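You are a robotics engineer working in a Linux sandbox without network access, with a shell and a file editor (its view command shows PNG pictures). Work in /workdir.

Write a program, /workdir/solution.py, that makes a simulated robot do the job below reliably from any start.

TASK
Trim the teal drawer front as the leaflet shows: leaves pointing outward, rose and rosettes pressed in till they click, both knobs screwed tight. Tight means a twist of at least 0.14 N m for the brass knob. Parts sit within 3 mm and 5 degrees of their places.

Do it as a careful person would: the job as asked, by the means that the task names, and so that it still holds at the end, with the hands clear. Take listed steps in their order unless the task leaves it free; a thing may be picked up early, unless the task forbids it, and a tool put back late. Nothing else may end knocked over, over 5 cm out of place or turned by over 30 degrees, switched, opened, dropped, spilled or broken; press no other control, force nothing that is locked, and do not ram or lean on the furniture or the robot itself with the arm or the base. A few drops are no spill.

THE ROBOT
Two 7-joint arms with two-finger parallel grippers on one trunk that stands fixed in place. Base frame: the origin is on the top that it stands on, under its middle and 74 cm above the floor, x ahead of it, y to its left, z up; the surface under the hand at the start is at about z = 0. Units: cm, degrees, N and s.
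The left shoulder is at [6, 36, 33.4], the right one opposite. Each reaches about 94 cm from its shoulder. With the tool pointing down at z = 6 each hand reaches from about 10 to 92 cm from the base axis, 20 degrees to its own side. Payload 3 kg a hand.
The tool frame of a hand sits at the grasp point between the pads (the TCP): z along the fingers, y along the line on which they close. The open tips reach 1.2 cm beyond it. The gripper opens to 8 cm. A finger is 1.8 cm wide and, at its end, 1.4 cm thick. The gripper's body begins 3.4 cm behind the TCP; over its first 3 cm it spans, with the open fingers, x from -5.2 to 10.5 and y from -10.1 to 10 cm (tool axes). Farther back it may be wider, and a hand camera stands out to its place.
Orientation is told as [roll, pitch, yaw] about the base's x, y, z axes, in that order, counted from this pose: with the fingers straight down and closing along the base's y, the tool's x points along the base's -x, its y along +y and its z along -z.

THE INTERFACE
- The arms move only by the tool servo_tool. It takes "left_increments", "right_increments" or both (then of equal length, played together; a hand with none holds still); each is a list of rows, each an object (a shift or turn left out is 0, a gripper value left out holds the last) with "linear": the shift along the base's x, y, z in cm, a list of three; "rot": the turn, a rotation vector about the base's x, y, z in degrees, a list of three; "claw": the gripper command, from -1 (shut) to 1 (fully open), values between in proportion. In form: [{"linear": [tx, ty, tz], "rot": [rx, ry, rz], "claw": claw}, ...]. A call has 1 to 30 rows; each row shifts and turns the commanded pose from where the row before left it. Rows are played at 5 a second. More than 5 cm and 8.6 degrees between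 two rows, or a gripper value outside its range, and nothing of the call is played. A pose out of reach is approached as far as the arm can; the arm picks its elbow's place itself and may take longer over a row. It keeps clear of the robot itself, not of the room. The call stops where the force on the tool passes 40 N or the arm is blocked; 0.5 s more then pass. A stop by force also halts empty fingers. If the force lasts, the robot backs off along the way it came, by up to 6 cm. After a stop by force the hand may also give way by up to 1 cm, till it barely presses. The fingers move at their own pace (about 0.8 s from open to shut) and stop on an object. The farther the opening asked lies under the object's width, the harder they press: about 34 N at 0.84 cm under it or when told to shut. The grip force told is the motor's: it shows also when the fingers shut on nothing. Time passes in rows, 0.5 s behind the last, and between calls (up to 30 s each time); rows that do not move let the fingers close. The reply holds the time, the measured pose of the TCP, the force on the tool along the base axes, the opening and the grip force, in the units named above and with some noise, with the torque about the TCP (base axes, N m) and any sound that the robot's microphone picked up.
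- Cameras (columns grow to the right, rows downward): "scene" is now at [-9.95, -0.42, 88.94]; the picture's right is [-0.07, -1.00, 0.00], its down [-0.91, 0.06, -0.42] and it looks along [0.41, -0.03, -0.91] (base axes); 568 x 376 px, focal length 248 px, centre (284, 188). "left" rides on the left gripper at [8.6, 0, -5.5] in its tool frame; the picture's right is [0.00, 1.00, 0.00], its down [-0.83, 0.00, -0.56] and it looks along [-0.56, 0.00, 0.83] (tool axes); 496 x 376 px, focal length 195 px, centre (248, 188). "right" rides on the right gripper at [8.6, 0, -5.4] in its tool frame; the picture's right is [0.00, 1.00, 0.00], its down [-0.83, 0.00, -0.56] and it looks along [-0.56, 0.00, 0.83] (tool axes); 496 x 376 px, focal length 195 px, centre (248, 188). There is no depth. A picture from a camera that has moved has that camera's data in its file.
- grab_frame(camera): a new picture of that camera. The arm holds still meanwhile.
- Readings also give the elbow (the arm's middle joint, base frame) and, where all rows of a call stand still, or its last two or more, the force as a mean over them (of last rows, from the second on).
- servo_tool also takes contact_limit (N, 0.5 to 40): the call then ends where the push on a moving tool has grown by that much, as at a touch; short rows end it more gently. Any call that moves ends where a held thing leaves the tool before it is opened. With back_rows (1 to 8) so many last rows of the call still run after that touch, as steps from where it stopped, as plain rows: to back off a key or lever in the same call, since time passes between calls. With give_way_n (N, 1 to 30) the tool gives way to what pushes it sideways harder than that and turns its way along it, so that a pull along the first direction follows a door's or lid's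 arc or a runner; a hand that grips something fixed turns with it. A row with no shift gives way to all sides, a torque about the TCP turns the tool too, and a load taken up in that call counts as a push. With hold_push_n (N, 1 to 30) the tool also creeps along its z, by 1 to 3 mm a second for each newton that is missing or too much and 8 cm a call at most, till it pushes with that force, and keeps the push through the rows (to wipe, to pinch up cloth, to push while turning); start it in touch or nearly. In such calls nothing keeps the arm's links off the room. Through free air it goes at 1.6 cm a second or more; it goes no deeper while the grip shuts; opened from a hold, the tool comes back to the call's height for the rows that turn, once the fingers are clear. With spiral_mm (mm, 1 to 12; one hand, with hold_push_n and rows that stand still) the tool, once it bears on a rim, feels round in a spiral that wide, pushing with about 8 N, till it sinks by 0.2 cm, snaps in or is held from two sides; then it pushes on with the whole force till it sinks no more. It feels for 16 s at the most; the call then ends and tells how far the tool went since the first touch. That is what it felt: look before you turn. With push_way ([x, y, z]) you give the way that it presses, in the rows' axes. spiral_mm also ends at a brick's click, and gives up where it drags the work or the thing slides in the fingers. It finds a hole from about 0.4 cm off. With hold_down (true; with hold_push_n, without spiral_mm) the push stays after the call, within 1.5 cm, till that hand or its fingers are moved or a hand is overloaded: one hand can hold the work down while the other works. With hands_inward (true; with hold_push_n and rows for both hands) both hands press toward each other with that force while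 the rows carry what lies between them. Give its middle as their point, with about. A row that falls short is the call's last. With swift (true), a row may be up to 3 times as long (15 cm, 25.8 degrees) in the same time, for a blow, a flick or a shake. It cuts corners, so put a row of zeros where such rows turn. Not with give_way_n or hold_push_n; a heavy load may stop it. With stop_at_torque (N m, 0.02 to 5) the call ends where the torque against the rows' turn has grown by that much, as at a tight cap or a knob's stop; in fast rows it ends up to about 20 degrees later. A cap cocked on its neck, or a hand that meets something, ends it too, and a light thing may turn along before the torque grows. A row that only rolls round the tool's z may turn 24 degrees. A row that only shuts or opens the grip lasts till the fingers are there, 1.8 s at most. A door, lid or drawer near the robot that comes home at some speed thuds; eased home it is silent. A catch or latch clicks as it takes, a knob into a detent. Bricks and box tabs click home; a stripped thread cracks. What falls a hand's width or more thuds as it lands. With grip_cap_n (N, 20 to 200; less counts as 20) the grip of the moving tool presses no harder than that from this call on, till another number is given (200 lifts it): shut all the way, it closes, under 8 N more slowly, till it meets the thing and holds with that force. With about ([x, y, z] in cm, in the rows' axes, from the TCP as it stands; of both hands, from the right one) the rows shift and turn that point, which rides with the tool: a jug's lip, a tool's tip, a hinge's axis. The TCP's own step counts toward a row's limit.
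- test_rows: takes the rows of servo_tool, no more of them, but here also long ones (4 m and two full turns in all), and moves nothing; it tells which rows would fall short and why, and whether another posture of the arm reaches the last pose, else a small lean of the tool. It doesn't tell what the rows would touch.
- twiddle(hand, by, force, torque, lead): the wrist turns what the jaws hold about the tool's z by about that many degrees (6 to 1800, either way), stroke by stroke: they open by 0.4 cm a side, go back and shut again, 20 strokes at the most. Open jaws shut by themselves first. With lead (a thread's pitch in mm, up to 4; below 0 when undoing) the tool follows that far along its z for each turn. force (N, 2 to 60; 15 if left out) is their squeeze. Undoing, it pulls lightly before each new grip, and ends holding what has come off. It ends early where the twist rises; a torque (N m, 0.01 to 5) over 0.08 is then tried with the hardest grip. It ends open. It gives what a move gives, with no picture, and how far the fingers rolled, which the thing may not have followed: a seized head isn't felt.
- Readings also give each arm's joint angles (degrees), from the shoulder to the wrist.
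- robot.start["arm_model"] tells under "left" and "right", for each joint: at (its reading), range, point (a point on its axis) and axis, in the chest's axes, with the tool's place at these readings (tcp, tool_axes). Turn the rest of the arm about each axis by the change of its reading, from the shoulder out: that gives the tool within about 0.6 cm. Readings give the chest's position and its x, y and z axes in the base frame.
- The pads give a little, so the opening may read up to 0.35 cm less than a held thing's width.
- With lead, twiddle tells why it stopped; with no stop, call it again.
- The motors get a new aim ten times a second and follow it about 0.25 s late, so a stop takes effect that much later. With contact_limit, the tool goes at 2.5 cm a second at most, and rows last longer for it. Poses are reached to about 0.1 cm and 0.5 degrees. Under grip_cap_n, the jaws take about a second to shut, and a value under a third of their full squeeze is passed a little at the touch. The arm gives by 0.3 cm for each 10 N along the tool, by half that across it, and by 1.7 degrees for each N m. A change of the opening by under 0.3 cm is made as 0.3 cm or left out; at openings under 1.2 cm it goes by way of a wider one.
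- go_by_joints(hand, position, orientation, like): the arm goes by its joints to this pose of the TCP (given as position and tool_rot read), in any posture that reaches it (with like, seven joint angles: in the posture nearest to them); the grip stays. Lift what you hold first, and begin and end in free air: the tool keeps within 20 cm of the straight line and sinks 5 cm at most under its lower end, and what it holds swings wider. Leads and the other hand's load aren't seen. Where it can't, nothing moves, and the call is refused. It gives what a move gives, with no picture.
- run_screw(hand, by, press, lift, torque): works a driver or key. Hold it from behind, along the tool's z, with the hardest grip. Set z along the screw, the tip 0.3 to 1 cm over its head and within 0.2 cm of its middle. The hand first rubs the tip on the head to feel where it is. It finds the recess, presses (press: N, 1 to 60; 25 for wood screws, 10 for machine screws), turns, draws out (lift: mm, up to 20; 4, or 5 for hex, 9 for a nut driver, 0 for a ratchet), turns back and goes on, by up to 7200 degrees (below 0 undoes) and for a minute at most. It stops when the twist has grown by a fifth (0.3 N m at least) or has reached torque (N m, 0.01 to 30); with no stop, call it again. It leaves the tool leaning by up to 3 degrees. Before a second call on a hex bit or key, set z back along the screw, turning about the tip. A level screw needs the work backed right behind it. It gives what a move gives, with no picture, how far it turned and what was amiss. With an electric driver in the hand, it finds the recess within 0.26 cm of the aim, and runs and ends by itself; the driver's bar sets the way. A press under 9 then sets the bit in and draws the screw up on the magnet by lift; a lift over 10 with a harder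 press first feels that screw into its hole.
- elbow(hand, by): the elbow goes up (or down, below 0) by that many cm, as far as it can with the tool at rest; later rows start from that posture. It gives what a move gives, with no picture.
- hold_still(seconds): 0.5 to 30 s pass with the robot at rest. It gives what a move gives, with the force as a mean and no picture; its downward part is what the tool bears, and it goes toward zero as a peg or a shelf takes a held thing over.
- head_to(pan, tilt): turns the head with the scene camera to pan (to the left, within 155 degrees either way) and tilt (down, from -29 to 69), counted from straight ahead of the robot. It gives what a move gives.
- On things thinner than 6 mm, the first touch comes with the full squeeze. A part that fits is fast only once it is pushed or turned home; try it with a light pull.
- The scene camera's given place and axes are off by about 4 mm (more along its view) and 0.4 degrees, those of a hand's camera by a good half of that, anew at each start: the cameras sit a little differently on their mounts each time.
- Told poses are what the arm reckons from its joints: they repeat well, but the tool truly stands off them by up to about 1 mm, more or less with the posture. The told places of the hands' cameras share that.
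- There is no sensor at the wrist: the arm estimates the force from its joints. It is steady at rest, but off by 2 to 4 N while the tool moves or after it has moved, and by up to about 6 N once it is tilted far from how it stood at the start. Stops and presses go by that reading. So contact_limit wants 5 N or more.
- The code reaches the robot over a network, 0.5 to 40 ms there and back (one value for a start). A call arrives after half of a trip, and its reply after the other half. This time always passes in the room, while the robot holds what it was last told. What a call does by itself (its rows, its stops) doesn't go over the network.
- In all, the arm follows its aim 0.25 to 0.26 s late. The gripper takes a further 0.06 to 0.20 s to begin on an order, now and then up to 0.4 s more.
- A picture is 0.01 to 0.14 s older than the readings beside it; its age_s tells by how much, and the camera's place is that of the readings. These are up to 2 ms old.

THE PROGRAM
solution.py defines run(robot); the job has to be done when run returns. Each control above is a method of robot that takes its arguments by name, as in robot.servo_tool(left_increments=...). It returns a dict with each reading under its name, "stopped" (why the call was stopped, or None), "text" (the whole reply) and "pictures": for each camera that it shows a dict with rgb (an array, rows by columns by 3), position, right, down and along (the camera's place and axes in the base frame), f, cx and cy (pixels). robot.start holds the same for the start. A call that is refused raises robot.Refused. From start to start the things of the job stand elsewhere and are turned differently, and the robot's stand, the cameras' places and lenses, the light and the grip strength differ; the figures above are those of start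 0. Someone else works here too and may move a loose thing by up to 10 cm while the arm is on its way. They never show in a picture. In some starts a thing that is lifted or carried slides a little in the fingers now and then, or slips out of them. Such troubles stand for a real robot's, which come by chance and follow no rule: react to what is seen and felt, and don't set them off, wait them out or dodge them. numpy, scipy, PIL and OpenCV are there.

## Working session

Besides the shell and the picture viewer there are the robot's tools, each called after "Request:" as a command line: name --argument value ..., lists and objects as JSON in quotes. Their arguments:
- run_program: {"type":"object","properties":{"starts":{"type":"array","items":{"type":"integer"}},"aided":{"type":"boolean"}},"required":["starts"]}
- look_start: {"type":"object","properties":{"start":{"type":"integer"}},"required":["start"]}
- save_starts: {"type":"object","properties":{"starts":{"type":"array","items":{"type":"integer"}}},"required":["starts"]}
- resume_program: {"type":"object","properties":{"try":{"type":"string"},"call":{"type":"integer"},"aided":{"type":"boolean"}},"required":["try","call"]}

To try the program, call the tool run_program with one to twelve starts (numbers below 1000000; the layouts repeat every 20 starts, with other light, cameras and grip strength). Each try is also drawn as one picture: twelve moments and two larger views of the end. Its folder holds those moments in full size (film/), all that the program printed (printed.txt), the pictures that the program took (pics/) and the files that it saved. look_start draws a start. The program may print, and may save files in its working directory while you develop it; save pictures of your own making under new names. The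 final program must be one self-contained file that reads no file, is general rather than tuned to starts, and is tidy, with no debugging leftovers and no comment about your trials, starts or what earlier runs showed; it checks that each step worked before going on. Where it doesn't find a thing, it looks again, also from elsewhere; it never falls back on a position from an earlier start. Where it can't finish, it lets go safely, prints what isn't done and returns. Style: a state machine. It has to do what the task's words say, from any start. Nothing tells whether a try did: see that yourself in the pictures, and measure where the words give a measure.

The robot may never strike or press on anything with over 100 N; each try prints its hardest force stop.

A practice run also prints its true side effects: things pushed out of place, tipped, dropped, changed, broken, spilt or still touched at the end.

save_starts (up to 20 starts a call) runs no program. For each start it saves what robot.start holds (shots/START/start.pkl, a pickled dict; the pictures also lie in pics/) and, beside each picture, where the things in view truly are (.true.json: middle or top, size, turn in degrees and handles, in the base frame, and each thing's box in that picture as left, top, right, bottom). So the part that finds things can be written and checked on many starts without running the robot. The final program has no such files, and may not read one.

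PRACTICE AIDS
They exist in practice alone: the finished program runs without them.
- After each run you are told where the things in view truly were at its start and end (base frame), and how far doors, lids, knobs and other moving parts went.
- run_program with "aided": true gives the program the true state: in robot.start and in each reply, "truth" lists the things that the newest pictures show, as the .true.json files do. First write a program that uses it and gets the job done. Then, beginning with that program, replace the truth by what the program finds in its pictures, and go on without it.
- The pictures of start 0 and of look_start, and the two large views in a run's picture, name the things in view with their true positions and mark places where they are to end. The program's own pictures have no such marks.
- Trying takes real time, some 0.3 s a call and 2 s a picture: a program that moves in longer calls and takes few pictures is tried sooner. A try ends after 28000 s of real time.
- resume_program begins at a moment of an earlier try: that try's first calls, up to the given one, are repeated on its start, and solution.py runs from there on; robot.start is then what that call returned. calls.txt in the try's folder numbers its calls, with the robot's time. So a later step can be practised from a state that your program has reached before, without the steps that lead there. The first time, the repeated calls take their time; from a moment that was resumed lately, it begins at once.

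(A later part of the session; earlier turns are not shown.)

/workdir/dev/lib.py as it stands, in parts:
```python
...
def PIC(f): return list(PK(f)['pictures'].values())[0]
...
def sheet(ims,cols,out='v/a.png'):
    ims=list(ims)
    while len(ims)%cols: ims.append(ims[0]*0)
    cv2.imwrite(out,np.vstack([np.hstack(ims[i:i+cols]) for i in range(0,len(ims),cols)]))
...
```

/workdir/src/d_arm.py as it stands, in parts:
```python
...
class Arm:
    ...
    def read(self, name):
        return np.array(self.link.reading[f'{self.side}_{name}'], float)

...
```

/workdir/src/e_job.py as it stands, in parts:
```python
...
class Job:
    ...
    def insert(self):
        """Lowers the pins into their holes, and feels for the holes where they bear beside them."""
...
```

```bash
cd /workdir; for s in 20 22 24; do echo == $s; grep -E "^(EVENTS|MOVED|RELOCATE|TROUBLE)" runs/028_start$s/log.txt | cut -c1-150 | head -12; done; n=$(grep -n "MOVED" runs/028_start20/log.txt | sed -n 2p | cut -d: -f1); tail -n +$n runs/028_start20/log.txt | grep -E "^(PLAN|MOVED|RELOCATE|TROUBLE|HOVER|HOLES|INSERT|SPIRAL|CHECK|FEEL|EXAMINED|COST)" | cut -c1-210 | head -120
```

```text
== 20
EVENTS [('memorise', 0), ('choose', 8), ('carry', 10)]
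MOVED memorise 0 [-1.2 -8.8  0. ] -1.0 true [25.93 -2.58  3.26] 0.1
TROUBLE memorise start Trouble('the board has been moved')
MOVED choose 8 [-1.3 -4.5  0. ] -0.7 true [25.86 -2.63  3.28] 0.3
RELOCATE False [25.73 -2.63  3.28] 0.3
TROUBLE insert long8 Trouble('the pins of the long moulding do not find their holes')
TROUBLE approach short9 Trouble('the short moulding is not where it was')
TROUBLE grasp short9 Trouble('the fingers met something above the short moulding')
TROUBLE grasp short9 Trouble('the fingers met something above the short moulding')
TROUBLE grasp short9 Trouble('the fingers met something above the short moulding')
TROUBLE grasp short9 Trouble('the fingers met something above the short moulding')
TROUBLE grasp short9 Trouble('the fingers met something above the short moulding')
== 22
EVENTS [('carry', 2), ('carry', 7), ('choose', 10)]
MOVED carry 2 [-0.8  6.3  0. ] 0.7 true [30.85 -2.57  3.35] -0.1
RELOCATE False [30.85 -2.57  3.35] -0.1
MOVED carry 7 [-1.6 -6.4  0. ] 2.2 true [30.96 -2.44  3.35] -0.1
RELOCATE False [30.96 -2.44  3.35] -0.1
MOVED choose 10 [-1.1 -3.8  0. ] -0.1 true [30.98 -2.51  3.35] -0.1
TROUBLE grasp short10 Trouble('the fingers met something above the short moulding')
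== 24
EVENTS [('carry', 0), ('choose', 4), ('choose', 10)]
MOVED carry 0 [-0.2 -2.   0. ] 2.8 true [30.95  7.49  3.31] -0.3
RELOCATE False [30.95  7.49  3.31] -0.3
MOVED choose 4 [-0.3 -9.1  0. ] 2.9 true [30.86  7.4   3.31] -0.1
TROUBLE approach rosette4 Trouble('the rosette is not where it was')
MOVED choose 10 [-0.4 -4.8  0. ] -1.9 true [31.01  7.54  3.31] -0.0
TROUBLE grasp short10 Trouble('the fingers met something above the short moulding')
MOVED choose 8 [-1.3 -4.5  0. ] -0.7 true [25.86 -2.63  3.28] 0.3
COST 0.6
PLAN long8 right [27.54 26.46  2.73] [0.   0.   1.35] yaw -1 lean 0 w 1.4 second None seat  berth [30.6 -7.2  3.3] cpu 59
HOVER [-0.01 -0.48  0.  ] 0.2 0.44
HOLES [[0.59, -0.0, -0.0]]
RELOCATE False [25.73 -2.63  3.28] 0.3
INSERT [-0.03  0.02  0.88]
SPIRAL [-0.16  0.05  0.84]
INSERT [-0.02  0.    0.86]
SPIRAL [-0.12 -0.64  0.86]
TROUBLE insert long8 Trouble('the pins of the long moulding do not find their holes')
EXAMINED 4 [(1.03, [28.07, 31.0, 3.02], 1), (0.89, [29.65, 31.03, 2.96], 1)] 
COST 0.6
PLAN long8 right [28.07 31.01  2.68] [0.   0.   1.35] yaw 180 lean 0 w 1.4 second None seat  berth [31.9 -2.6  3.3] cpu 69
HOVER [-0.   -0.05  0.  ] 0.0 0.83
HOLES [[0.35, -0.0, 0.0], [0.36, -0.01, 0.0]]
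INSERT [0.08 0.1  2.  ]
SPIRAL [-0.12  0.51  1.91]
INSERT [-0.13  0.49  1.89]
SPIRAL [0.52 0.66 1.54]
CHECK [0.21 0.31 0.  ] -0.0 0.85 
FEEL 0.06
COST 1.2
PLAN short9 right [24.24 25.96  2.73] [-1.9   0.    1.35] yaw 0 lean 0 w 1.4 second None seat  berth [ 25.9 -12.6   3.3] cpu 71
HOVER [-0.    0.39  0.  ] -176.6 0.04
TROUBLE approach short9 Trouble('the short moulding is not where it was')
EXAMINED 4 [(1.2, [33.88, -7.06, 4.25], 124), (1.18, [33.9, -7.04, 4.22], 124)] 
COST 15.1
PLAN short9 left [33.63 -7.07  4.42] [-1.84 -1.09 -0.25] yaw 91 lean -20 w 1.58 second (1.4, array([3.2 , 0.  , 1.35])) tray  berth [24.2 26.   2.7] cpu 91
TROUBLE grasp short9 Trouble('the fingers met something above the short moulding')
EXAMINED 4 [(1.18, [33.88, -7.04, 4.24], 124), (1.0, [34.12, -7.07, 3.7], 12)] 
COST 13.1
PLAN short9 left [33.63 -7.04  4.41] [ 0.02  0.02 -2.71] yaw 0 lean 0 w -1.3 second None tray  berth [38.6 -7.   4.4] cpu 120
EXAMINED 4 [(1.21, [37.03, -6.29, 2.5], 125), (1.17, [37.01, -3.03, 2.51], 124)] 
COST 20.3
PLAN short9 left [37.28 -6.28  2.68] [-3.2  -0.75 -0.05] yaw -90 lean 0 w 1.58 second (1.4, array([1.9 , 0.  , 1.35])) tray  berth [24.2 26.   2.7] cpu 171
TROUBLE grasp short9 Trouble('the fingers met something above the short moulding')
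EXAMINED 4 [(1.17, [37.01, -6.28, 2.49], 125), (1.16, [36.98, -1.49, 2.5], 124)] 
COST 19.7
PLAN short9 left [37.25 -6.28  2.66] [-0.56  1.69 -0.67] yaw 90 lean 0 w -1.3 second None tray  berth [40.3 -6.3  2.7] cpu 243
EXAMINED 4 [(1.19, [37.91, 1.45, 2.27], 89), (1.19, [37.89, -0.09, 2.28], 91)] 
COST 18.0
PLAN short9 left [38.21  1.45  2.26] [-3.2  -1.2   0.68] yaw 89 lean 0 w 1.36 second (1.4, array([2.99, 0.  , 1.59])) tray  berth [24.2 26.   2.7] cpu 296
TROUBLE grasp short9 Trouble('the fingers met something above the short moulding')
EXAMINED 4 [(1.19, [39.7, -6.56, 2.24], 83), (1.16, [37.77, -3.65, 2.25], 84)] 
COST 10.9
PLAN short9 left [40.   -6.53  2.2 ] [ 3.39 -1.03  0.68] yaw -83 lean 10 w 1.36 second (1.4, array([-3.2 ,  0.  ,  1.35])) tray  berth [24.2 26.   2.7] cpu 338
TROUBLE grasp short9 Trouble('the fingers met something above the short moulding')
EXAMINED 4 [(1.18, [39.72, -6.56, 2.23], 84), (1.16, [37.67, -3.74, 2.2], 80)] 
COST 11.1
PLAN short9 left [40.02 -6.53  2.2 ] [-3.38 -1.19  0.68] yaw -85 lean -10 w 1.36 second (1.4, array([3.2 , 0.  , 1.35])) tray  berth [24.2 26.   2.7] cpu 364
TROUBLE grasp short9 Trouble('the fingers met something above the short moulding')
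EXAMINED 4 [(1.17, [37.71, -3.29, 2.22], 83), (1.16, [37.81, 0.16, 2.21], 84)] 
COST 14.9
PLAN short9 left [38.01 -3.3   2.18] [-3.2   1.2   0.68] yaw -92 lean 0 w 1.36 second (1.4, array([2.99, 0.  , 1.59])) tray  berth [24.2 26.   2.7] cpu 399
INSERT [0.   0.04 0.86]
SPIRAL [0.08 0.07 0.7 ]
INSERT [ 0.02 -0.02  0.72]
SPIRAL [ 0.62 -0.12  0.68]
TROUBLE insert short9 Trouble('the pins of the short moulding do not find their holes')
EXAMINED 4 [(1.12, [39.76, -6.57, 2.29], 88), (0.99, [39.65, -6.61, 2.15], 28)] 
COST 10.4
PLAN short9 right [40.06 -6.54  2.28] [ 3.36 -0.89  0.68] yaw 96 lean -10 w 1.36 second (1.4, array([-3.2 ,  0.  ,  1.35])) tray  berth [24.2 26.   2.7] cpu 439
INSERT [-0.03  0.04  2.61]
SPIRAL [0.27 0.4  1.92]
CHECK [-0.03  0.15  0.  ] -2.7 0.71 
FEEL 0.03
COST 1.2
PLAN short9 right [24.11 20.85  2.73] [-1.9   0.    1.35] yaw 180 lean 0 w 1.4 second None seat  berth [ 25.9 -12.6   3.3] cpu 440
HOVER [0.   0.05 0.  ] -179.8 0.82
HOLES [[0.33, 0.02, 0.0], [0.34, 0.0, 0.0]]
INSERT [0.05 0.05 0.08]
CHECK [0.11 0.01 0.  ] -0.2 0.83 
FEEL -0.03
COST 1.1
PLAN short10 right [24.24 25.96  2.73] [1.9  0.   1.35] yaw -180 lean 0 w 1.4 second None seat  berth [26.   7.5  3.3] cpu 441
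HOVER [ 0.   -0.18  0.  ] 177.6 0.68
TROUBLE grasp short10 Trouble('the fingers met something above the short moulding')
EXAMINED 4 [(1.23, [24.07, 25.6, 3.4], 79), (1.22, [20.78, 25.73, 3.42], 84)] 
COST 12.4
PLAN short10 left [24.06 25.31  3.34] [-3.2   1.2   0.68] yaw 177 lean 0 w 1.36 second (1.4, array([ 2.99, -0.  ,  1.59])) tray  berth [24.4 20.9  2.7] cpu 477
INSERT [0.06 0.06 0.57]
SPIRAL [ 0.11 -0.02  0.37]
CHECK [ 0.39 -0.11  0.  ] 0.6 0.77 
FEEL 0.26
TROUBLE inspect short10 Trouble('the top of the short moulding is 0.3 cm off')
EXAMINED 4 [(1.15, [20.49, 20.87, 3.02], 4), (1.12, [22.08, 20.89, 3.13], 4)] 
COST 1.1
PLAN short10 right [20.51 20.87  2.68] [-1.9   0.    1.35] yaw -180 lean 0 w 1.4 second None seat  berth [26.   7.5  3.3] cpu 489
HOVER [ 0.   -0.03  0.  ] -179.1 0.72
HOLES []
MOVED carry 10 [-1.3 -6.6  0. ] 2.2 true [25.97 -2.51  3.28] 0.1
RELOCATE False [26.1  -2.51  3.28] 0.1
INSERT [-0.04  0.01  1.16]
SPIRAL [0.22 0.09 0.92]
CHECK [-0.44  0.09  0.  ] -0.7 0.69 
FEEL 1.02
TROUBLE inspect short10 Trouble('the top of the short moulding is 1.0 cm off')
EXAMINED 4 [(1.17, [26.02, 7.58, 4.37], 11), (1.04, [24.25, 7.6, 4.76], 12)] 
COST 5.5
PLAN short10 right [25.96  7.59  4.08] [0.02 0.   1.5 ] yaw 180 lean 10 w 1.4 second None tray  berth [20.6 20.9  2.7] cpu 499
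INSERT [0.   0.08 0.04]
CHECK [ 0.3  -0.15  0.  ] 1.5 0.83 
FEEL -0.0
COST 1.1
PLAN short10 right [20.64 20.87  2.68] [-1.9   0.    1.35] yaw -180 lean 0 w 1.4 second None seat  berth [25.9  7.4  3.3] cpu 500
HOVER [-0.    0.11  0.  ] -179.7 0.65
HOLES [[0.18, -0.05, 0.0]]
INSERT [0.04 0.04 0.08]
CHECK [0.62 0.04 0.  ] -0.3 0.87 
FEEL 1.16
TROUBLE inspect short10 Trouble('the top of the short moulding is 1.2 cm off')
EXAMINED 4 [(1.18, [25.55, 7.5, 4.68], 9), (1.02, [21.2, 7.5, 5.42], 10)] 
COST 4.9
PLAN short10 right [25.51  7.49  4.38] [-0.01  0.    1.35] yaw 180 lean 10 w 1.4 second None tray  berth [24.4 26.   2.7] cpu 509
INSERT [0.01 0.02 1.16]
SPIRAL [-0.63  0.53  0.69]
CHECK [-0.13 -0.6   0.  ] 0.7 0.62 
TROUBLE inspect short10 Trouble('the short moulding does not stand in its place')
EXAMINED 4 [(1.09, [20.27, 26.4, 3.0], 15), (1.08, [18.46, 26.38, 2.63], 16)] 
```

```bash
cd /workdir && grep -n -E "^(EXAMINED|PLAN short|PLAN long8|TROUBLE)|picture" runs/028_start20/log.txt | awk '/picture/{last=$NF; next} {print substr($0,1,75), " <- ", last}' | sed -n 2,52p
```

```text
373:PLAN long8 right [27.54 26.46  2.73] [0.   0.   1.35] yaw -1 lean 0 w 1  <-  p056_long7
408:TROUBLE insert long8 Trouble('the pins of the long moulding do not find  <-  p061_long8
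432:EXAMINED 4 [(1.03, [28.07, 31.0, 3.02], 1), (0.89, [29.65, 31.03, 2.96]  <-  p068_long8
434:PLAN long8 right [28.07 31.01  2.68] [0.   0.   1.35] yaw 180 lean 0 w   <-  p068_long8
476:PLAN short9 right [24.24 25.96  2.73] [-1.9   0.    1.35] yaw 0 lean 0   <-  p072_long8
482:TROUBLE approach short9 Trouble('the short moulding is not where it was  <-  p073_short9
506:EXAMINED 4 [(1.2, [33.88, -7.06, 4.25], 124), (1.18, [33.9, -7.04, 4.22  <-  p080_short9
508:PLAN short9 left [33.63 -7.07  4.42] [-1.84 -1.09 -0.25] yaw 91 lean -2  <-  p080_short9
516:TROUBLE grasp short9 Trouble('the fingers met something above the short  <-  p080_short9
541:EXAMINED 4 [(1.18, [33.88, -7.04, 4.24], 124), (1.0, [34.12, -7.07, 3.7  <-  p087_short9
543:PLAN short9 left [33.63 -7.04  4.41] [ 0.02  0.02 -2.71] yaw 0 lean 0 w  <-  p087_short9
573:EXAMINED 4 [(1.21, [37.03, -6.29, 2.5], 125), (1.17, [37.01, -3.03, 2.5  <-  p094_short9
575:PLAN short9 left [37.28 -6.28  2.68] [-3.2  -0.75 -0.05] yaw -90 lean 0  <-  p094_short9
582:TROUBLE grasp short9 Trouble('the fingers met something above the short  <-  p094_short9
607:EXAMINED 4 [(1.17, [37.01, -6.28, 2.49], 125), (1.16, [36.98, -1.49, 2.  <-  p101_short9
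609:PLAN short9 left [37.25 -6.28  2.66] [-0.56  1.69 -0.67] yaw 90 lean 0   <-  p101_short9
642:EXAMINED 4 [(1.19, [37.91, 1.45, 2.27], 89), (1.19, [37.89, -0.09, 2.28  <-  p108_short9
644:PLAN short9 left [38.21  1.45  2.26] [-3.2  -1.2   0.68] yaw 89 lean 0   <-  p108_short9
652:TROUBLE grasp short9 Trouble('the fingers met something above the short  <-  p108_short9
679:EXAMINED 4 [(1.19, [39.7, -6.56, 2.24], 83), (1.16, [37.77, -3.65, 2.25  <-  p115_short9
681:PLAN short9 left [40.   -6.53  2.2 ] [ 3.39 -1.03  0.68] yaw -83 lean 1  <-  p115_short9
687:TROUBLE grasp short9 Trouble('the fingers met something above the short  <-  p115_short9
712:EXAMINED 4 [(1.18, [39.72, -6.56, 2.23], 84), (1.16, [37.67, -3.74, 2.2  <-  p122_short9
714:PLAN short9 left [40.02 -6.53  2.2 ] [-3.38 -1.19  0.68] yaw -85 lean -  <-  p122_short9
719:TROUBLE grasp short9 Trouble('the fingers met something above the short  <-  p122_short9
743:EXAMINED 4 [(1.17, [37.71, -3.29, 2.22], 83), (1.16, [37.81, 0.16, 2.21  <-  p129_short9
745:PLAN short9 left [38.01 -3.3   2.18] [-3.2   1.2   0.68] yaw -92 lean 0  <-  p129_short9
780:TROUBLE insert short9 Trouble('the pins of the short moulding do not fi  <-  p129_short9
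805:EXAMINED 4 [(1.12, [39.76, -6.57, 2.29], 88), (0.99, [39.65, -6.61, 2.1  <-  p136_short9
807:PLAN short9 right [40.06 -6.54  2.28] [ 3.36 -0.89  0.68] yaw 96 lean -  <-  p136_short9
852:PLAN short9 right [24.11 20.85  2.73] [-1.9   0.    1.35] yaw 180 lean   <-  p137_short9
897:PLAN short10 right [24.24 25.96  2.73] [1.9  0.   1.35] yaw -180 lean 0  <-  p141_short9
906:TROUBLE grasp short10 Trouble('the fingers met something above the shor  <-  p142_short10
934:EXAMINED 4 [(1.23, [24.07, 25.6, 3.4], 79), (1.22, [20.78, 25.73, 3.42]  <-  p149_short10
936:PLAN short10 left [24.06 25.31  3.34] [-3.2   1.2   0.68] yaw 177 lean   <-  p149_short10
980:TROUBLE inspect short10 Trouble('the top of the short moulding is 0.3 c  <-  p150_short10
1015:EXAMINED 4 [(1.15, [20.49, 20.87, 3.02], 4), (1.12, [22.08, 20.89, 3.1  <-  p157_short10
1017:PLAN short10 right [20.51 20.87  2.68] [-1.9   0.    1.35] yaw -180 le  <-  p157_short10
1066:TROUBLE inspect short10 Trouble('the top of the short moulding is 1.0   <-  p163_short10
1088:EXAMINED 4 [(1.17, [26.02, 7.58, 4.37], 11), (1.04, [24.25, 7.6, 4.76]  <-  p170_short10
1090:PLAN short10 right [25.96  7.59  4.08] [0.02 0.   1.5 ] yaw 180 lean 1  <-  p170_short10
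1116:PLAN short10 right [20.64 20.87  2.68] [-1.9   0.    1.35] yaw -180 le  <-  p171_short10
1151:TROUBLE inspect short10 Trouble('the top of the short moulding is 1.2   <-  p175_short10
1174:EXAMINED 4 [(1.18, [25.55, 7.5, 4.68], 9), (1.02, [21.2, 7.5, 5.42], 1  <-  p182_short10
1176:PLAN short10 right [25.51  7.49  4.38] [-0.01  0.    1.35] yaw 180 lea  <-  p182_short10
1198:TROUBLE inspect short10 Trouble('the short moulding does not stand in   <-  p183_short10
1227:EXAMINED 4 [(1.09, [20.27, 26.4, 3.0], 15), (1.08, [18.46, 26.38, 2.63  <-  p190_short10
1229:PLAN short10 right [20.33 26.34  2.71] [-5.12 -2.71  1.53] yaw 120 lea  <-  p190_short10
1266:EXAMINED 4 [(1.09, [19.17, 26.35, 2.68], 11), (1.06, [20.98, 26.13, 3.  <-  p197_short10
1268:PLAN short10 right [19.23 26.36  2.39] [1.59 0.   1.29] yaw 175 lean 1  <-  p197_short10
1297:PLAN short10 right [20.82 20.92  2.68] [-1.9   0.    1.35] yaw 0 lean   <-  p198_short10
```

```bash
cd /workdir && python3 - <<'E'
import sys; sys.path.insert(0,'dev')
from lib import *
d='runs/028_start20/'
fs=['p068_long8','p080_short9','p094_short9','p108_short9','p129_short9','p136_short9','p149_short10','p157_short10','p175_short10']
ims=[]
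for f in fs:
    im=np.ascontiguousarray(PIC(d+f+'.pkl')['rgb'][::-1,::-1,::-1]); cv2.putText(im,f,(5,20),0,0.6,(0,0,255),2); ims.append(im)
sheet(ims,3)
E
sed -n 373,410p runs/028_start20/log.txt | cut -c1-200
```

```text
PLAN long8 right [27.54 26.46  2.73] [0.   0.   1.35] yaw -1 lean 0 w 1.4 second None seat  berth [30.6 -7.2  3.3] cpu 59
306  500.6 servo r 19.84 -2.68 9.78 | -0.2 -0.1 89.7 F 1.7 0.4 -0.2 g 2.69 0.1   
307  503.5 go_by r 32.54 24.21 9.73 | -0.2 0.2 -0.8 F 1.1 -1.4 -1.4 g 2.69 0.0 [62, 37, 4, 102, -4, 42, 69]  
308  504.6 servo r 27.46 26.46 9.74 | 0.2 -0.2 -0.8 F 1.5 -1.3 -1.0 g 2.69 0.1   
309   picture p057_long8
HOVER [-0.01 -0.48  0.  ] 0.2 0.44
310  506.0 servo r 27.58 25.98 6.11 | 0.2 -0.1 -0.3 F 0.7 1.1 -0.1 g 2.69 0.0   
311  506.7 servo r 27.59 25.97 6.12 | 0.2 -0.1 0.2 F 0.9 1.0 0.3 g 2.69 0.0   
312  508.4 servo r 27.54 26.03 4.1 | -0.4 -0.1 0.2 F 0.4 0.2 0.5 g 2.69 0.0  {'contact_limit': 10} 
313  509.5 servo r 27.5 26.04 4.09 | -0.3 0.3 0.2 F 0.9 0.3 0.6 g 1.32 28.2   
314  511.0 servo r 27.49 26.04 5.25 | -0.3 0.2 0.2 F 0.5 -0.6 -0.2 g 1.32 27.7  {'contact_limit': 15} 
315  512.7 servo r 27.49 25.94 9.8 | 0.1 -0.2 0.2 F 2.1 -0.8 -0.2 g 1.32 28.0   
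316  513.9 servo r 27.5 28.16 9.68 | -0.1 -0.1 0.2 F 1.4 0.4 -0.5 g 1.32 28.3   
317   picture p058_long8
HOLES [[0.59, -0.0, -0.0]]
318  517.5 servo r 28.4 -7.88 9.67 | 0.0 0.1 89.4 F 0.0 -0.1 0.1 g 1.32 28.1   
319   picture p059_long8
320  522.8 servo r 33.88 -41.93 51.94 | 0.1 0.2 0.0 F 0.9 0.2 0.0 g 1.32 28.1   
321   picture p060_long8
RELOCATE False [25.73 -2.63  3.28] 0.3
322  528.1 servo r 29.51 -3.27 9.84 | 0.1 0.0 90.5 F 1.2 0.0 -1.2 g 1.32 28.5   
323   picture p061_long8
324  529.4 servo r 31.95 -3.21 9.79 | -0.3 0.2 89.9 F 0.1 -0.4 0.2 g 1.32 27.9   
325  531.5 servo r 31.84 -3.15 6.04 | 0.2 0.1 90.4 F 1.1 -0.1 -0.3 g 1.32 27.6  {'contact_limit': 10} 
326  533.7 servo r 31.84 -3.16 5.52 | 0.2 0.2 90.4 F 0.9 -1.0 0.7 g 1.32 27.8  {'contact_limit': 6} stopped in row 9 (right hand): TOUCH
INSERT [-0.03  0.02  0.88]
327  550.9 servo r 31.71 -3.13 5.48 | -0.1 0.1 90.3 F 0.6 -2.2 8.5 g 1.32 28.4  {'hold_push_n': 10, 'push_way': [0, 0, -1], 'spiral_mm': 4} the right tool went since the first touch: [-0.12, 0.04, -0.
SPIRAL [-0.16  0.05  0.84]
328  551.8 servo r 31.84 -3.25 5.71 | -0.1 -0.2 90.3 F 0.9 0.4 -1.2 g 1.32 27.7  {'contact_limit': 10} 
329  552.5 servo r 31.8 -3.23 5.87 | -0.1 -0.1 90.4 F 0.8 0.0 -1.1 g 1.32 27.9   
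330  553.2 servo r 31.82 -3.12 5.93 | 0.0 -0.1 90.4 F 0.5 -0.4 -0.9 g 1.32 28.2   
331  555.0 servo r 31.85 -3.18 5.5 | -0.1 -0.1 90.3 F 1.8 0.3 0.9 g 1.32 28.0  {'contact_limit': 6} stopped in row 6 (right hand): TOUCH
INSERT [-0.02  0.    0.86]
332  571.9 servo r 31.75 -3.82 5.5 | 0.0 -0.1 90.4 F 3.1 0.0 6.2 g 1.32 28.5  {'hold_push_n': 10, 'push_way': [0, 0, -1], 'spiral_mm': 7} the right tool went since the first touch: [-0.12, -0.65, 0.0]
SPIRAL [-0.12 -0.64  0.86]
TROUBLE insert long8 Trouble('the pins of the long moulding do not find their holes')
333  572.8 servo r 31.64 -3.92 5.45 | 0.3 -0.1 90.4 F 1.1 0.1 -1.0 g 1.32 27.9  {'contact_limit': 8} stopped in row 2 (right hand): TOUCH
334  573.8 servo r 31.64 -3.92 5.45 | 0.3 -0.1 90.4 F 0.9 0.0 -0.9 g 2.52 0.0   
```

View /workdir/v/a.png

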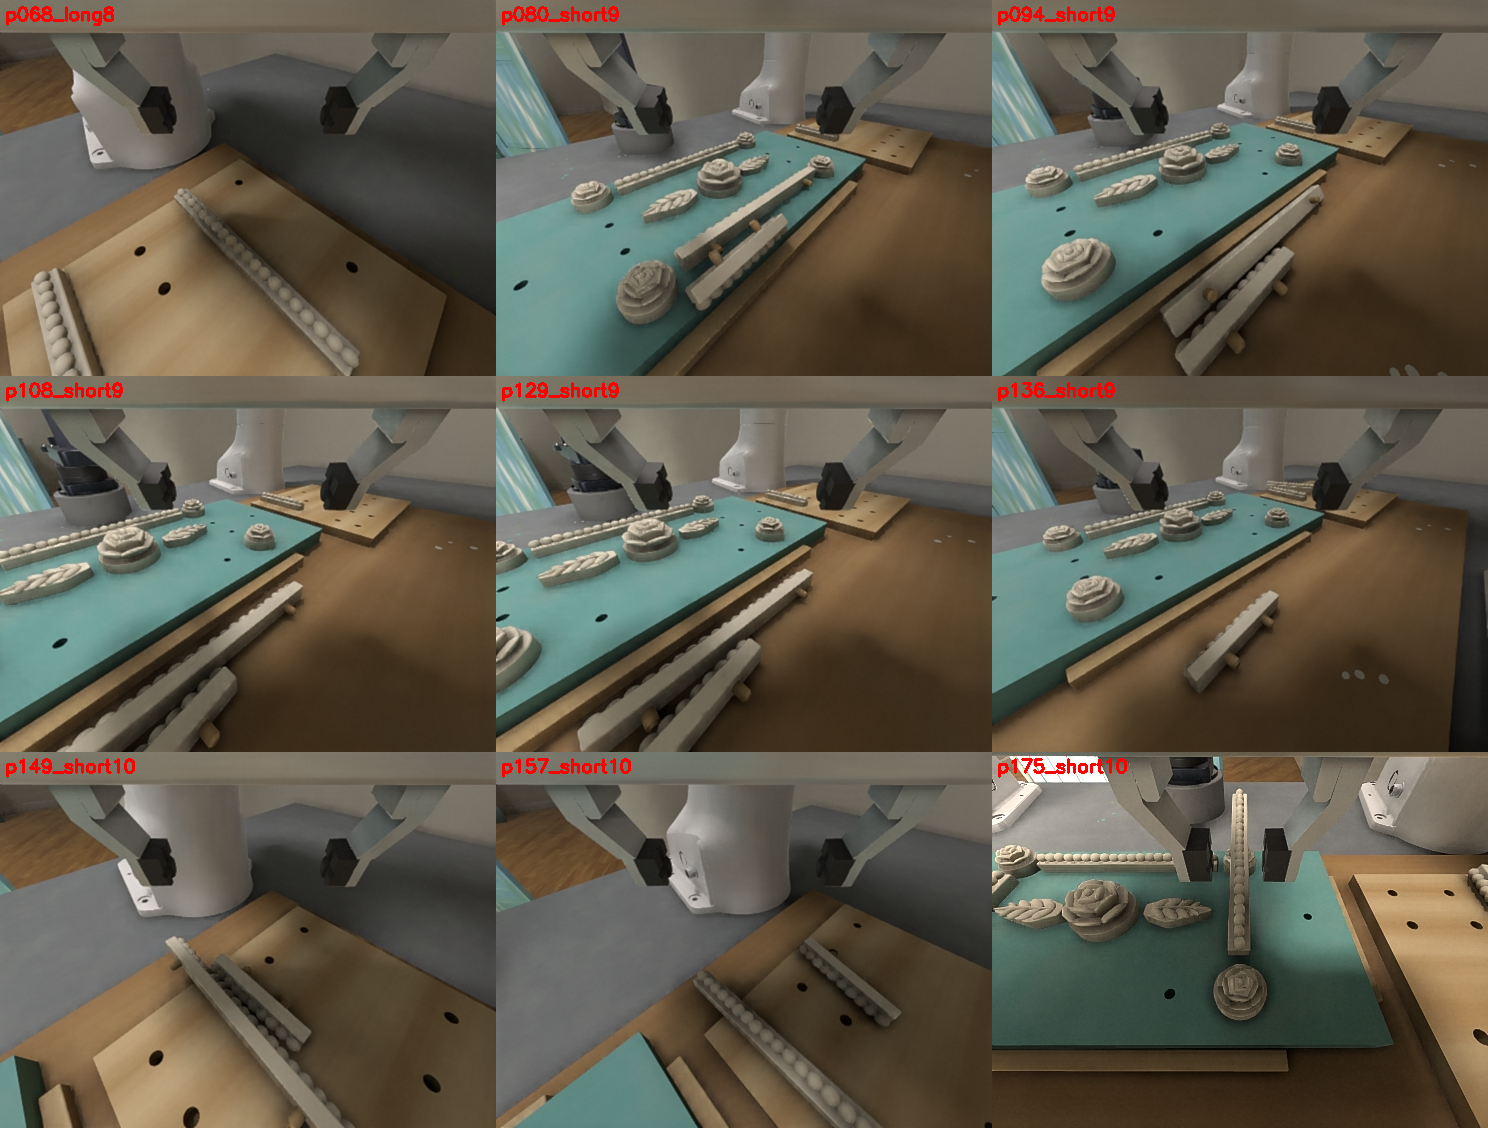

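```bash
cd /workdir && cat > dev/b3.py <<'E'
import glob,re,collections,numpy as np
H=collections.defaultdict(list); C=collections.defaultdict(list); R=collections.defaultdict(list)
for f in sorted(glob.glob('runs/02[0158]_*/log.txt')+glob.glob('runs/019_*/log.txt')):
    L=open(f).read().split('\n')
    for i,l in enumerate(L):
        if l.startswith('PLAN'): k=re.sub(r'\d','',l.split()[1]); seat=' seat ' in l
        n=[float(x) for x in re.findall(r'-?\d+\.\d*',l.split('TRUTH')[0])]
        if l.startswith('HOVER'): H[k].append(n[-1])
        if l.startswith('CHECK'): C[k,seat].append((abs(n[0]),abs(n[1]),abs(n[3]),n[4]))
        if l.startswith('REVIEW'): R[l.split()[1]].append(n[0])
for k,v in H.items(): print('HOVER',k,len(v),np.sort(v)[:14])
for k,v in sorted(C.items()):
    v=np.array(v); print('CHECK',k,len(v),'x',np.sort(v[:,0])[-7:],'y',np.sort(v[:,1])[-7:],'yaw',np.sort(v[:,2])[-4:],'share',np.sort(v[:,3])[:8])
for k,v in R.items(): print('REVIEW',k,len(v),np.sort(v)[:10])
E
python3 dev/b3.py
```

```text
HOVER rose 47 [0.2  0.64 0.72 0.72 0.74 0.75 0.76 0.76 0.76 0.77 0.78 0.79 0.8  0.8 ]
HOVER leaf 91 [0.17 0.84 0.88 0.89 0.89 0.9  0.9  0.9  0.9  0.9  0.91 0.91 0.91 0.91]
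HOVER rosette 176 [0.01 0.02 0.04 0.12 0.25 0.59 0.64 0.65 0.67 0.68 0.68 0.69 0.69 0.69]
HOVER long 97 [0.44 0.81 0.81 0.83 0.83 0.83 0.83 0.83 0.83 0.83 0.84 0.84 0.85 0.85]
HOVER short 94 [0.04 0.06 0.37 0.41 0.63 0.65 0.68 0.71 0.72 0.76 0.77 0.78 0.78 0.78]
HOVER knob 84 [0.11 0.56 0.68 0.71 0.74 0.74 0.74 0.75 0.75 0.77 0.77 0.78 0.78 0.79]
CHECK ('knob', False) 17 x [0.08 0.09 0.1  0.1  0.12 0.15 0.18] y [0.11 0.17 0.17 0.17 0.2  0.21 0.25] yaw [0. 0. 0. 0.] share [0.6  0.69 0.71 0.78 0.84 0.88 0.88 0.89]
CHECK ('knob', True) 40 x [0.17 0.18 0.19 0.2  0.21 0.22 0.25] y [0.2  0.2  0.21 0.22 0.23 0.25 0.27] yaw [0. 0. 0. 0.] share [0.64 0.64 0.65 0.67 0.67 0.68 0.69 0.69]
CHECK ('leaf', False) 22 x [0.14 0.15 0.16 0.16 0.2  0.25 0.26] y [0.09 0.11 0.12 0.14 0.17 0.21 0.34] yaw [0.6 1.  1.2 1.3] share [0.85 0.86 0.87 0.88 0.88 0.88 0.89 0.91]
CHECK ('leaf', True) 55 x [0.11 0.12 0.12 0.13 0.13 0.14 0.16] y [0.03 0.03 0.03 0.03 0.04 0.04 0.04] yaw [1.  1.1 1.1 1.1] share [0.77 0.78 0.79 0.8  0.8  0.8  0.8  0.8 ]
CHECK ('long', False) 22 x [0.11 0.12 0.12 0.13 0.21 0.21 0.25] y [0.08 0.1  0.1  0.11 0.13 0.15 0.19] yaw [0.3 0.4 0.5 0.8] share [0.88 0.91 0.92 0.92 0.92 0.92 0.93 0.93]
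CHECK ('long', True) 56 x [0.08 0.08 0.08 0.1  0.11 0.11 0.21] y [0.04 0.05 0.05 0.06 0.06 0.07 0.31] yaw [0.3 0.4 0.4 0.5] share [0.85 0.9  0.9  0.9  0.9  0.91 0.91 0.91]
CHECK ('rose', False) 7 x [0.02 0.02 0.03 0.03 0.04 0.05 0.06] y [0.01 0.01 0.02 0.03 0.04 0.09 0.13] yaw [0. 0. 0. 0.] share [0.89 0.91 0.97 1.   1.   1.   1.  ]
CHECK ('rose', True) 28 x [0.04 0.04 0.04 0.05 0.06 0.07 0.09] y [0.03 0.03 0.03 0.04 0.06 0.07 0.07] yaw [0. 0. 0. 0.] share [0.92 0.92 0.94 0.95 0.96 0.97 0.98 0.98]
CHECK ('rosette', False) 34 x [0.1  0.1  0.1  0.11 0.11 0.13 0.51] y [0.05 0.06 0.06 0.07 0.13 0.13 0.49] yaw [0. 0. 0. 0.] share [0.75 0.79 0.82 0.86 0.86 0.88 0.89 0.92]
CHECK ('rosette', True) 111 x [0.05 0.06 0.06 0.06 0.07 0.07 0.07] y [0.04 0.04 0.04 0.04 0.04 0.06 0.08] yaw [0. 0. 0. 0.] share [0.53 0.82 0.82 0.84 0.84 0.84 0.87 0.88]
CHECK ('short', False) 22 x [0.13 0.2  0.21 0.3  0.39 0.8  1.1 ] y [0.14 0.15 0.15 0.15 0.16 0.18 0.6 ] yaw [1.3 1.5 2.3 2.7] share [0.62 0.71 0.72 0.73 0.74 0.75 0.77 0.79]
CHECK ('short', True) 57 x [0.18 0.18 0.21 0.4  0.44 0.53 0.62] y [0.04 0.05 0.06 0.09 0.16 0.18 0.94] yaw [0.7 2.  4.2 5.2] share [0.18 0.69 0.77 0.78 0.79 0.79 0.79 0.8 ]
REVIEW rose 32 [0.9 1.  1.  1.  1.  1.  1.  1.  1.  1. ]
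REVIEW leaf 62 [0.95 0.98 0.98 0.98 0.98 0.98 0.98 1.   1.   1.  ]
REVIEW rosette 127 [0.85 0.85 0.86 0.87 0.88 0.88 0.88 0.89 0.89 0.89]
REVIEW long 63 [0.   0.85 0.85 0.86 0.86 0.87 0.87 0.88 0.88 0.88]
REVIEW short 60 [0.87 0.87 0.87 0.88 0.88 0.88 0.88 0.88 0.88 0.89]
REVIEW knob 49 [0.6  0.6  0.6  0.61 0.61 0.62 0.62 0.64 0.65 0.66]
```

```bash
cd /workdir && cat dev/slip.py; cat dev/ep.py; for s in 25 26 31; do grep -B3 -A1 "slipped" runs/028_start$s/log.txt | cut -c1-220; done; grep -A14 "TROUBLE carry" runs/028_start25/log.txt | head -5;  grep -E "^(PLAN|TROUBLE|HOVER|HOLES|INSERT|SPIRAL|CHECK|FEEL|EXAMINED|COST)" runs/028_start25/log.txt | grep -B14 -A14 "TROUBLE inspect" | cut -c1-190
```

```text
# ---- harness: lets parts fall on purpose so that the recovery gets practised
RNG = [None]; DROPPED = set(); CHANCE = {ROSE: .8, LEAF: .75, ROSETTE: .35, LONG: .7, SHORT: .7, KNOB: .85}
_carry, _insert, _approach, _hand_over = Job.carry, Job.insert, Job.approach, Job.hand_over
def carry(self):
    if RNG[0] is None: RNG[0] = np.random.default_rng(int(abs(self.link.robot.start['pictures']['scene']['position'][0]) * 1e4) + SEED)
    rng, plan = RNG[0], self.plan; step = id(self.todo[0]); kind = plan.part.kind
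    if step not in DROPPED and plan.to_seat:
        DROPPED.add(step)
        if rng.random() < CHANCE[kind]:
            arm, hold = self.arm, plan.hold
            a, b = arm.pose, hold.hover(kind, plan.berth)
            for _ in range(30):
                at = a.toward(b, rng.uniform(0.15, 1)).shifted([rng.normal() * 2 + 1.5, rng.normal() * 2, rng.uniform(0.5, 2)])
                at = Pose(at.p, turned(rng.normal(size=3) * [9, 9, 9]) @ at.R)
                if arm.chain.effort(arm.chain.follow(arm.posture, at)) < 10: break
            lead = unit(b.p - a.p) * rng.choice([1.5, 2.5])
            arm.move(at.shifted(-lead), 2.5); arm.load = arm.load[:0]
            arm.servo([{'linear': floats(lead), 'claw': 1.0}, {'linear': floats(lead)}], may_stop=True)
            note('DROP', kind.name, self.bench.front.inverse()(at.p).round(1))
            raise Trouble('dev drop')
    return _carry(self)
def held(self, tag, hold):
    hold.arm.look(); kind = self.plan.part.kind; pose = hold.arm.pose @ hold.grip.inverse()
    c = pose(np.array([-.25 * (kind is LEAF), 0, (kind.height - kind.pin_length) / 2]))
    note(tag, c.round(2), round(pose.yaw), round(np.degrees(np.arccos(min(1, pose.R[2, 2])))), truth(kind, c))
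def insert(self):
    if self.plan.part not in self.homes: held(self, 'HELD', self.plan.hold)
    return _insert(self)
def hand_over(self):
    held(self, 'LIFTED', self.plan.hold)
    return _hand_over(self)
def approach(self):
    p = self.plan
    if p.part.kind is KNOB and p.to_seat and id(self.todo[0]) in DROPPED:
        note('SKIP knob'); self.todo.pop(0); self.troubles = 0
        return self.choose
    return _approach(self)
def fasten(self, f=Job.fasten):
    if self.plan.part.kind is KNOB:
        note('SKIP twiddle'); self.arm.withdraw(4); self.bench.loose.remove(self.plan.part); self.bench.seated.append(self.todo.pop(0))
        return self.choose
    return f(self)
Job.carry, Job.insert, Job.approach, Job.hand_over, Job.fasten = carry, insert, approach, hand_over, fasten
SEED = 1
import sys,re,glob
for d in sorted(glob.glob('/workdir/runs/'+sys.argv[1])):
    print('==',d.split('/')[-1]); on=False; last=''; n=0
    for l in open(d+'/log.txt'):
        l=l.rstrip()
        m=re.match(r'(\d+) ',l)
        if m: n=int(m.group(1))
        out=None
        if l.startswith('DROP'): on=True; out='\n[%d] '%n+l
        elif l.startswith('TROUBLE'):
            w=l.split(None,3); t=w[1]+':'+w[3][9:52]
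            if 'dev drop' in l: continue
            out=(' !' if on else '\n[%d] REAL %s !'%(n,w[2]))+t+'@%d'%n; on=True
        elif not on: continue
        elif l.startswith('EXAMINED'):
            m=re.match(r"EXAMINED (\d) \[\(([-\d.]+), (\[.*?\]), (\d+)\)",l); t=re.search(r"TRUTH', (\[.*?\]), [-\d.]+, (\d+)",l)
            if m and t:
                e=[round(a-b,1) for a,b in zip(eval(m.group(3)),eval(t.group(1)))]
                out=' | ex%s s%s t%s/%s e%s'%(m.group(1),m.group(2),m.group(4),t.group(2),','.join('%g'%x for x in e))
            else: out=' | ex '+l[9:30]
        elif l.startswith('COST'): last=l[5:]
        elif l.startswith('PLAN'):
            m=re.search(r"lean (-?\d+) w (-?[\d.]+) second (None|\([\d.]+)",l)
            out=' > %s c%s %s l%s w%s%s'%('seat' if ' seat' in l else 'tray',last,l.split()[2][0],m.group(1),m.group(2),'' if m.group(3)=='None' else ' R'+m.group(3)[1:]); seat=' seat' in l
        elif l.startswith(('HELD','LIFTED')):
            m=re.match(r"(\w+) \[(.*?)\] (-?\d+) (\d+) \('TRUTH', (\[.*?\]), ([-\d.]+), (\d+)",l)
            if m: out=' %s t%s/%s e%s'%(m.group(1)[0],m.group(4),m.group(7),','.join('%g'%round(float(a)-b,1) for a,b in zip(m.group(2).split(),eval(m.group(5)))))
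        elif l.startswith('FEEL'):
            out=' F'+l[5:]
            if abs(float(l[5:]))<=.25: on=False; out+=' OK'
        if out: print(out,end='')
    print()
215   picture p042_rosette6
RELOCATE False [30.61  2.77  3.31] -0.7
216  361.8 servo l 36.0 0.29 16.26 | -1.2 -6.8 -101.7 F -1.5 0.1 1.8 g 0.0 26.5   heard: thud | stopped in row 23 (left hand): the held thing left the tool; the commanded pose is now the measured one
TROUBLE carry rosette6 Trouble('the part slipped out of the left hand')
217  362.5 servo l 36.01 0.3 16.26 | -1.1 -6.9 -101.6 F -1.9 0.6 1.4 g 0.0 26.3   
--
308   picture p059_rosette6
HOLES [[-0.01, 0.06, 0.0]]
309  543.8 servo l 36.37 -7.55 9.82 | -0.2 0.1 -0.7 F -1.1 2.2 -0.8 g 0.0 25.9   stopped in row 6 (left hand): the held thing left the tool; the commanded pose is now the measured one
TROUBLE carry rosette6 Trouble('the part slipped out of the left hand')
310  544.5 servo l 36.37 -7.53 9.83 | -0.2 0.1 -0.7 F -0.8 1.0 0.6 g 0.0 25.3   
119   picture p030_leaf1
HOLES [[-0.16, -0.0, 0.0], [-0.15, -0.01, 0.0]]
120  176.7 servo l 34.81 -0.46 9.74 | 0.0 0.1 -51.6 F -0.5 0.2 0.2 g 0.0 22.4   stopped in row 10 (left hand): the held thing left the tool; the commanded pose is now the measured one
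TROUBLE carry leaf1 Trouble('the part slipped out of the left hand')
121  177.4 servo l 34.81 -0.47 9.73 | 0.0 0.1 -51.6 F 1.0 -0.4 -0.7 g 0.0 21.7   
287   picture p054_rosette6
HOLES [[0.03, -0.04, 0.0]]
288  491.7 go_by r 29.24 -35.97 9.85 | -0.1 -1.8 -149.1 F -0.5 0.7 0.7 g 0.0 20.6 [58, 13, -66, 156, -151, -23, -66]  stopped (right hand): the held thing left the tool; the commanded pose is now the measured one
TROUBLE carry rosette6 Trouble('the part slipped out of the right hand')
289  492.4 servo r 29.23 -35.99 9.85 | -0.1 -1.9 -149.1 F -0.7 0.7 0.7 g 0.0 21.1   
--
379  653.8 servo r 33.28 26.01 4.26 | 0.0 0.0 -0.1 F 0.4 0.2 0.8 g 2.7 0.0  {'contact_limit': 10} 
380  654.9 servo r 33.28 26.01 4.25 | 0.0 0.0 -0.1 F 0.9 -0.1 1.0 g 1.3 26.6   
381  656.5 servo r 33.26 25.98 5.43 | -0.1 0.0 -0.1 F 0.3 0.4 0.5 g 0.0 21.2  {'contact_limit': 15} stopped in row 5 (right hand): the held thing left the tool; the commanded pose is now the measured one
TROUBLE lift long8 Trouble('the part slipped out of the right hand')
382  657.2 servo r 33.27 25.99 5.44 | 0.0 0.0 -0.1 F 0.3 0.3 0.6 g 0.0 20.7   
TROUBLE carry rosette6 Trouble('the part slipped out of the left hand')
217  362.5 servo l 36.01 0.3 16.26 | -1.1 -6.9 -101.6 F -1.9 0.6 1.4 g 0.0 26.3   
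218  364.1 servo l 36.02 0.29 18.3 | -1.1 -6.9 -101.6 F -3.0 0.0 0.2 g 0.0 26.4  {'contact_limit': 15} 
219  365.4 servo l 36.04 0.29 21.29 | -1.1 -6.9 -101.6 F -2.0 0.0 -0.9 g 0.0 26.7   
220  367.7 go_by l 46.6 28.0 26.78 | 10.0 23.1 -43.8 F -0.2 -0.2 -0.8 g 0.0 26.4 [-34, -14, 51, 138, -9, 67, -26]  
SPIRAL [0.02 0.03 0.01]
CHECK [ 0.01 -0.01  0.  ] -0.0 1.0 
FEEL 0.03
COST 2.1
PLAN rosette6 left [ 25.87 -35.6    2.71] [0.06 0.11 1.49] yaw -119 lean 8 w 3.0 second None seat  berth [36.8 -7.5  3.3] cpu 27
HOVER [-0.57 -0.    0.  ] 0.6 0.59
HOLES [[0.06, 0.06, -0.0]]
TROUBLE carry rosette6 Trouble('the part slipped out of the left hand')
EXAMINED 4 [(1.38, [29.08, 14.67, 4.65], 144), (1.36, [29.11, 14.71, 4.64], 145)] 
COST 6.9
PLAN rosette6 left [28.81 14.85  5.09] [0.12 0.   0.44] yaw 146 lean 0 w 3.0 second (3.0, array([0. , 0. , 1.5])) tray  berth [ 32.5 -21.4   2.7] cpu 52
INSERT [0.03 0.   0.81]
SPIRAL [ 0.34 -0.07 -0.  ]
CHECK [ 0.51 -0.49  0.  ] -0.0 0.75 
TROUBLE inspect rosette6 Trouble('the rosette does not stand in its place')
EXAMINED 4 [(1.41, [32.85, -21.63, 3.2], 1), (0.66, [27.15, -31.02, 4.08], 112)] 
COST 0.4
PLAN rosette6 left [ 32.86 -21.63   2.71] [0.  0.  1.5] yaw -1 lean 0 w 3.0 second None seat  berth [36.5 -7.3  3.3] cpu 63
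HOVER [ 0.05 -0.    0.  ] -0.7 0.74
HOLES [[-0.01, 0.06, 0.0]]
TROUBLE carry rosette6 Trouble('the part slipped out of the left hand')
EXAMINED 4 [(1.56, [35.0, -12.6, 4.63], 0), (1.43, [35.03, -12.6, 4.5], 21)] 
COST 0.4
PLAN rosette6 left [ 35.   -12.6    4.08] [0.  0.  1.5] yaw -169 lean 0 w 3.0 second None seat  berth [36.5 -7.3  3.3] cpu 73
INSERT [-0.03  0.07  0.1 ]
CHECK [-0.03 -0.01  0.  ] 0.0 1.0 
FEEL 0.06
COST 0.4
PLAN long7 right [33.15 36.04  2.73] [0.   0.   1.35] yaw 0 lean 0 w 1.4 second None seat  berth [24.8  2.6  3.3] cpu 74
```

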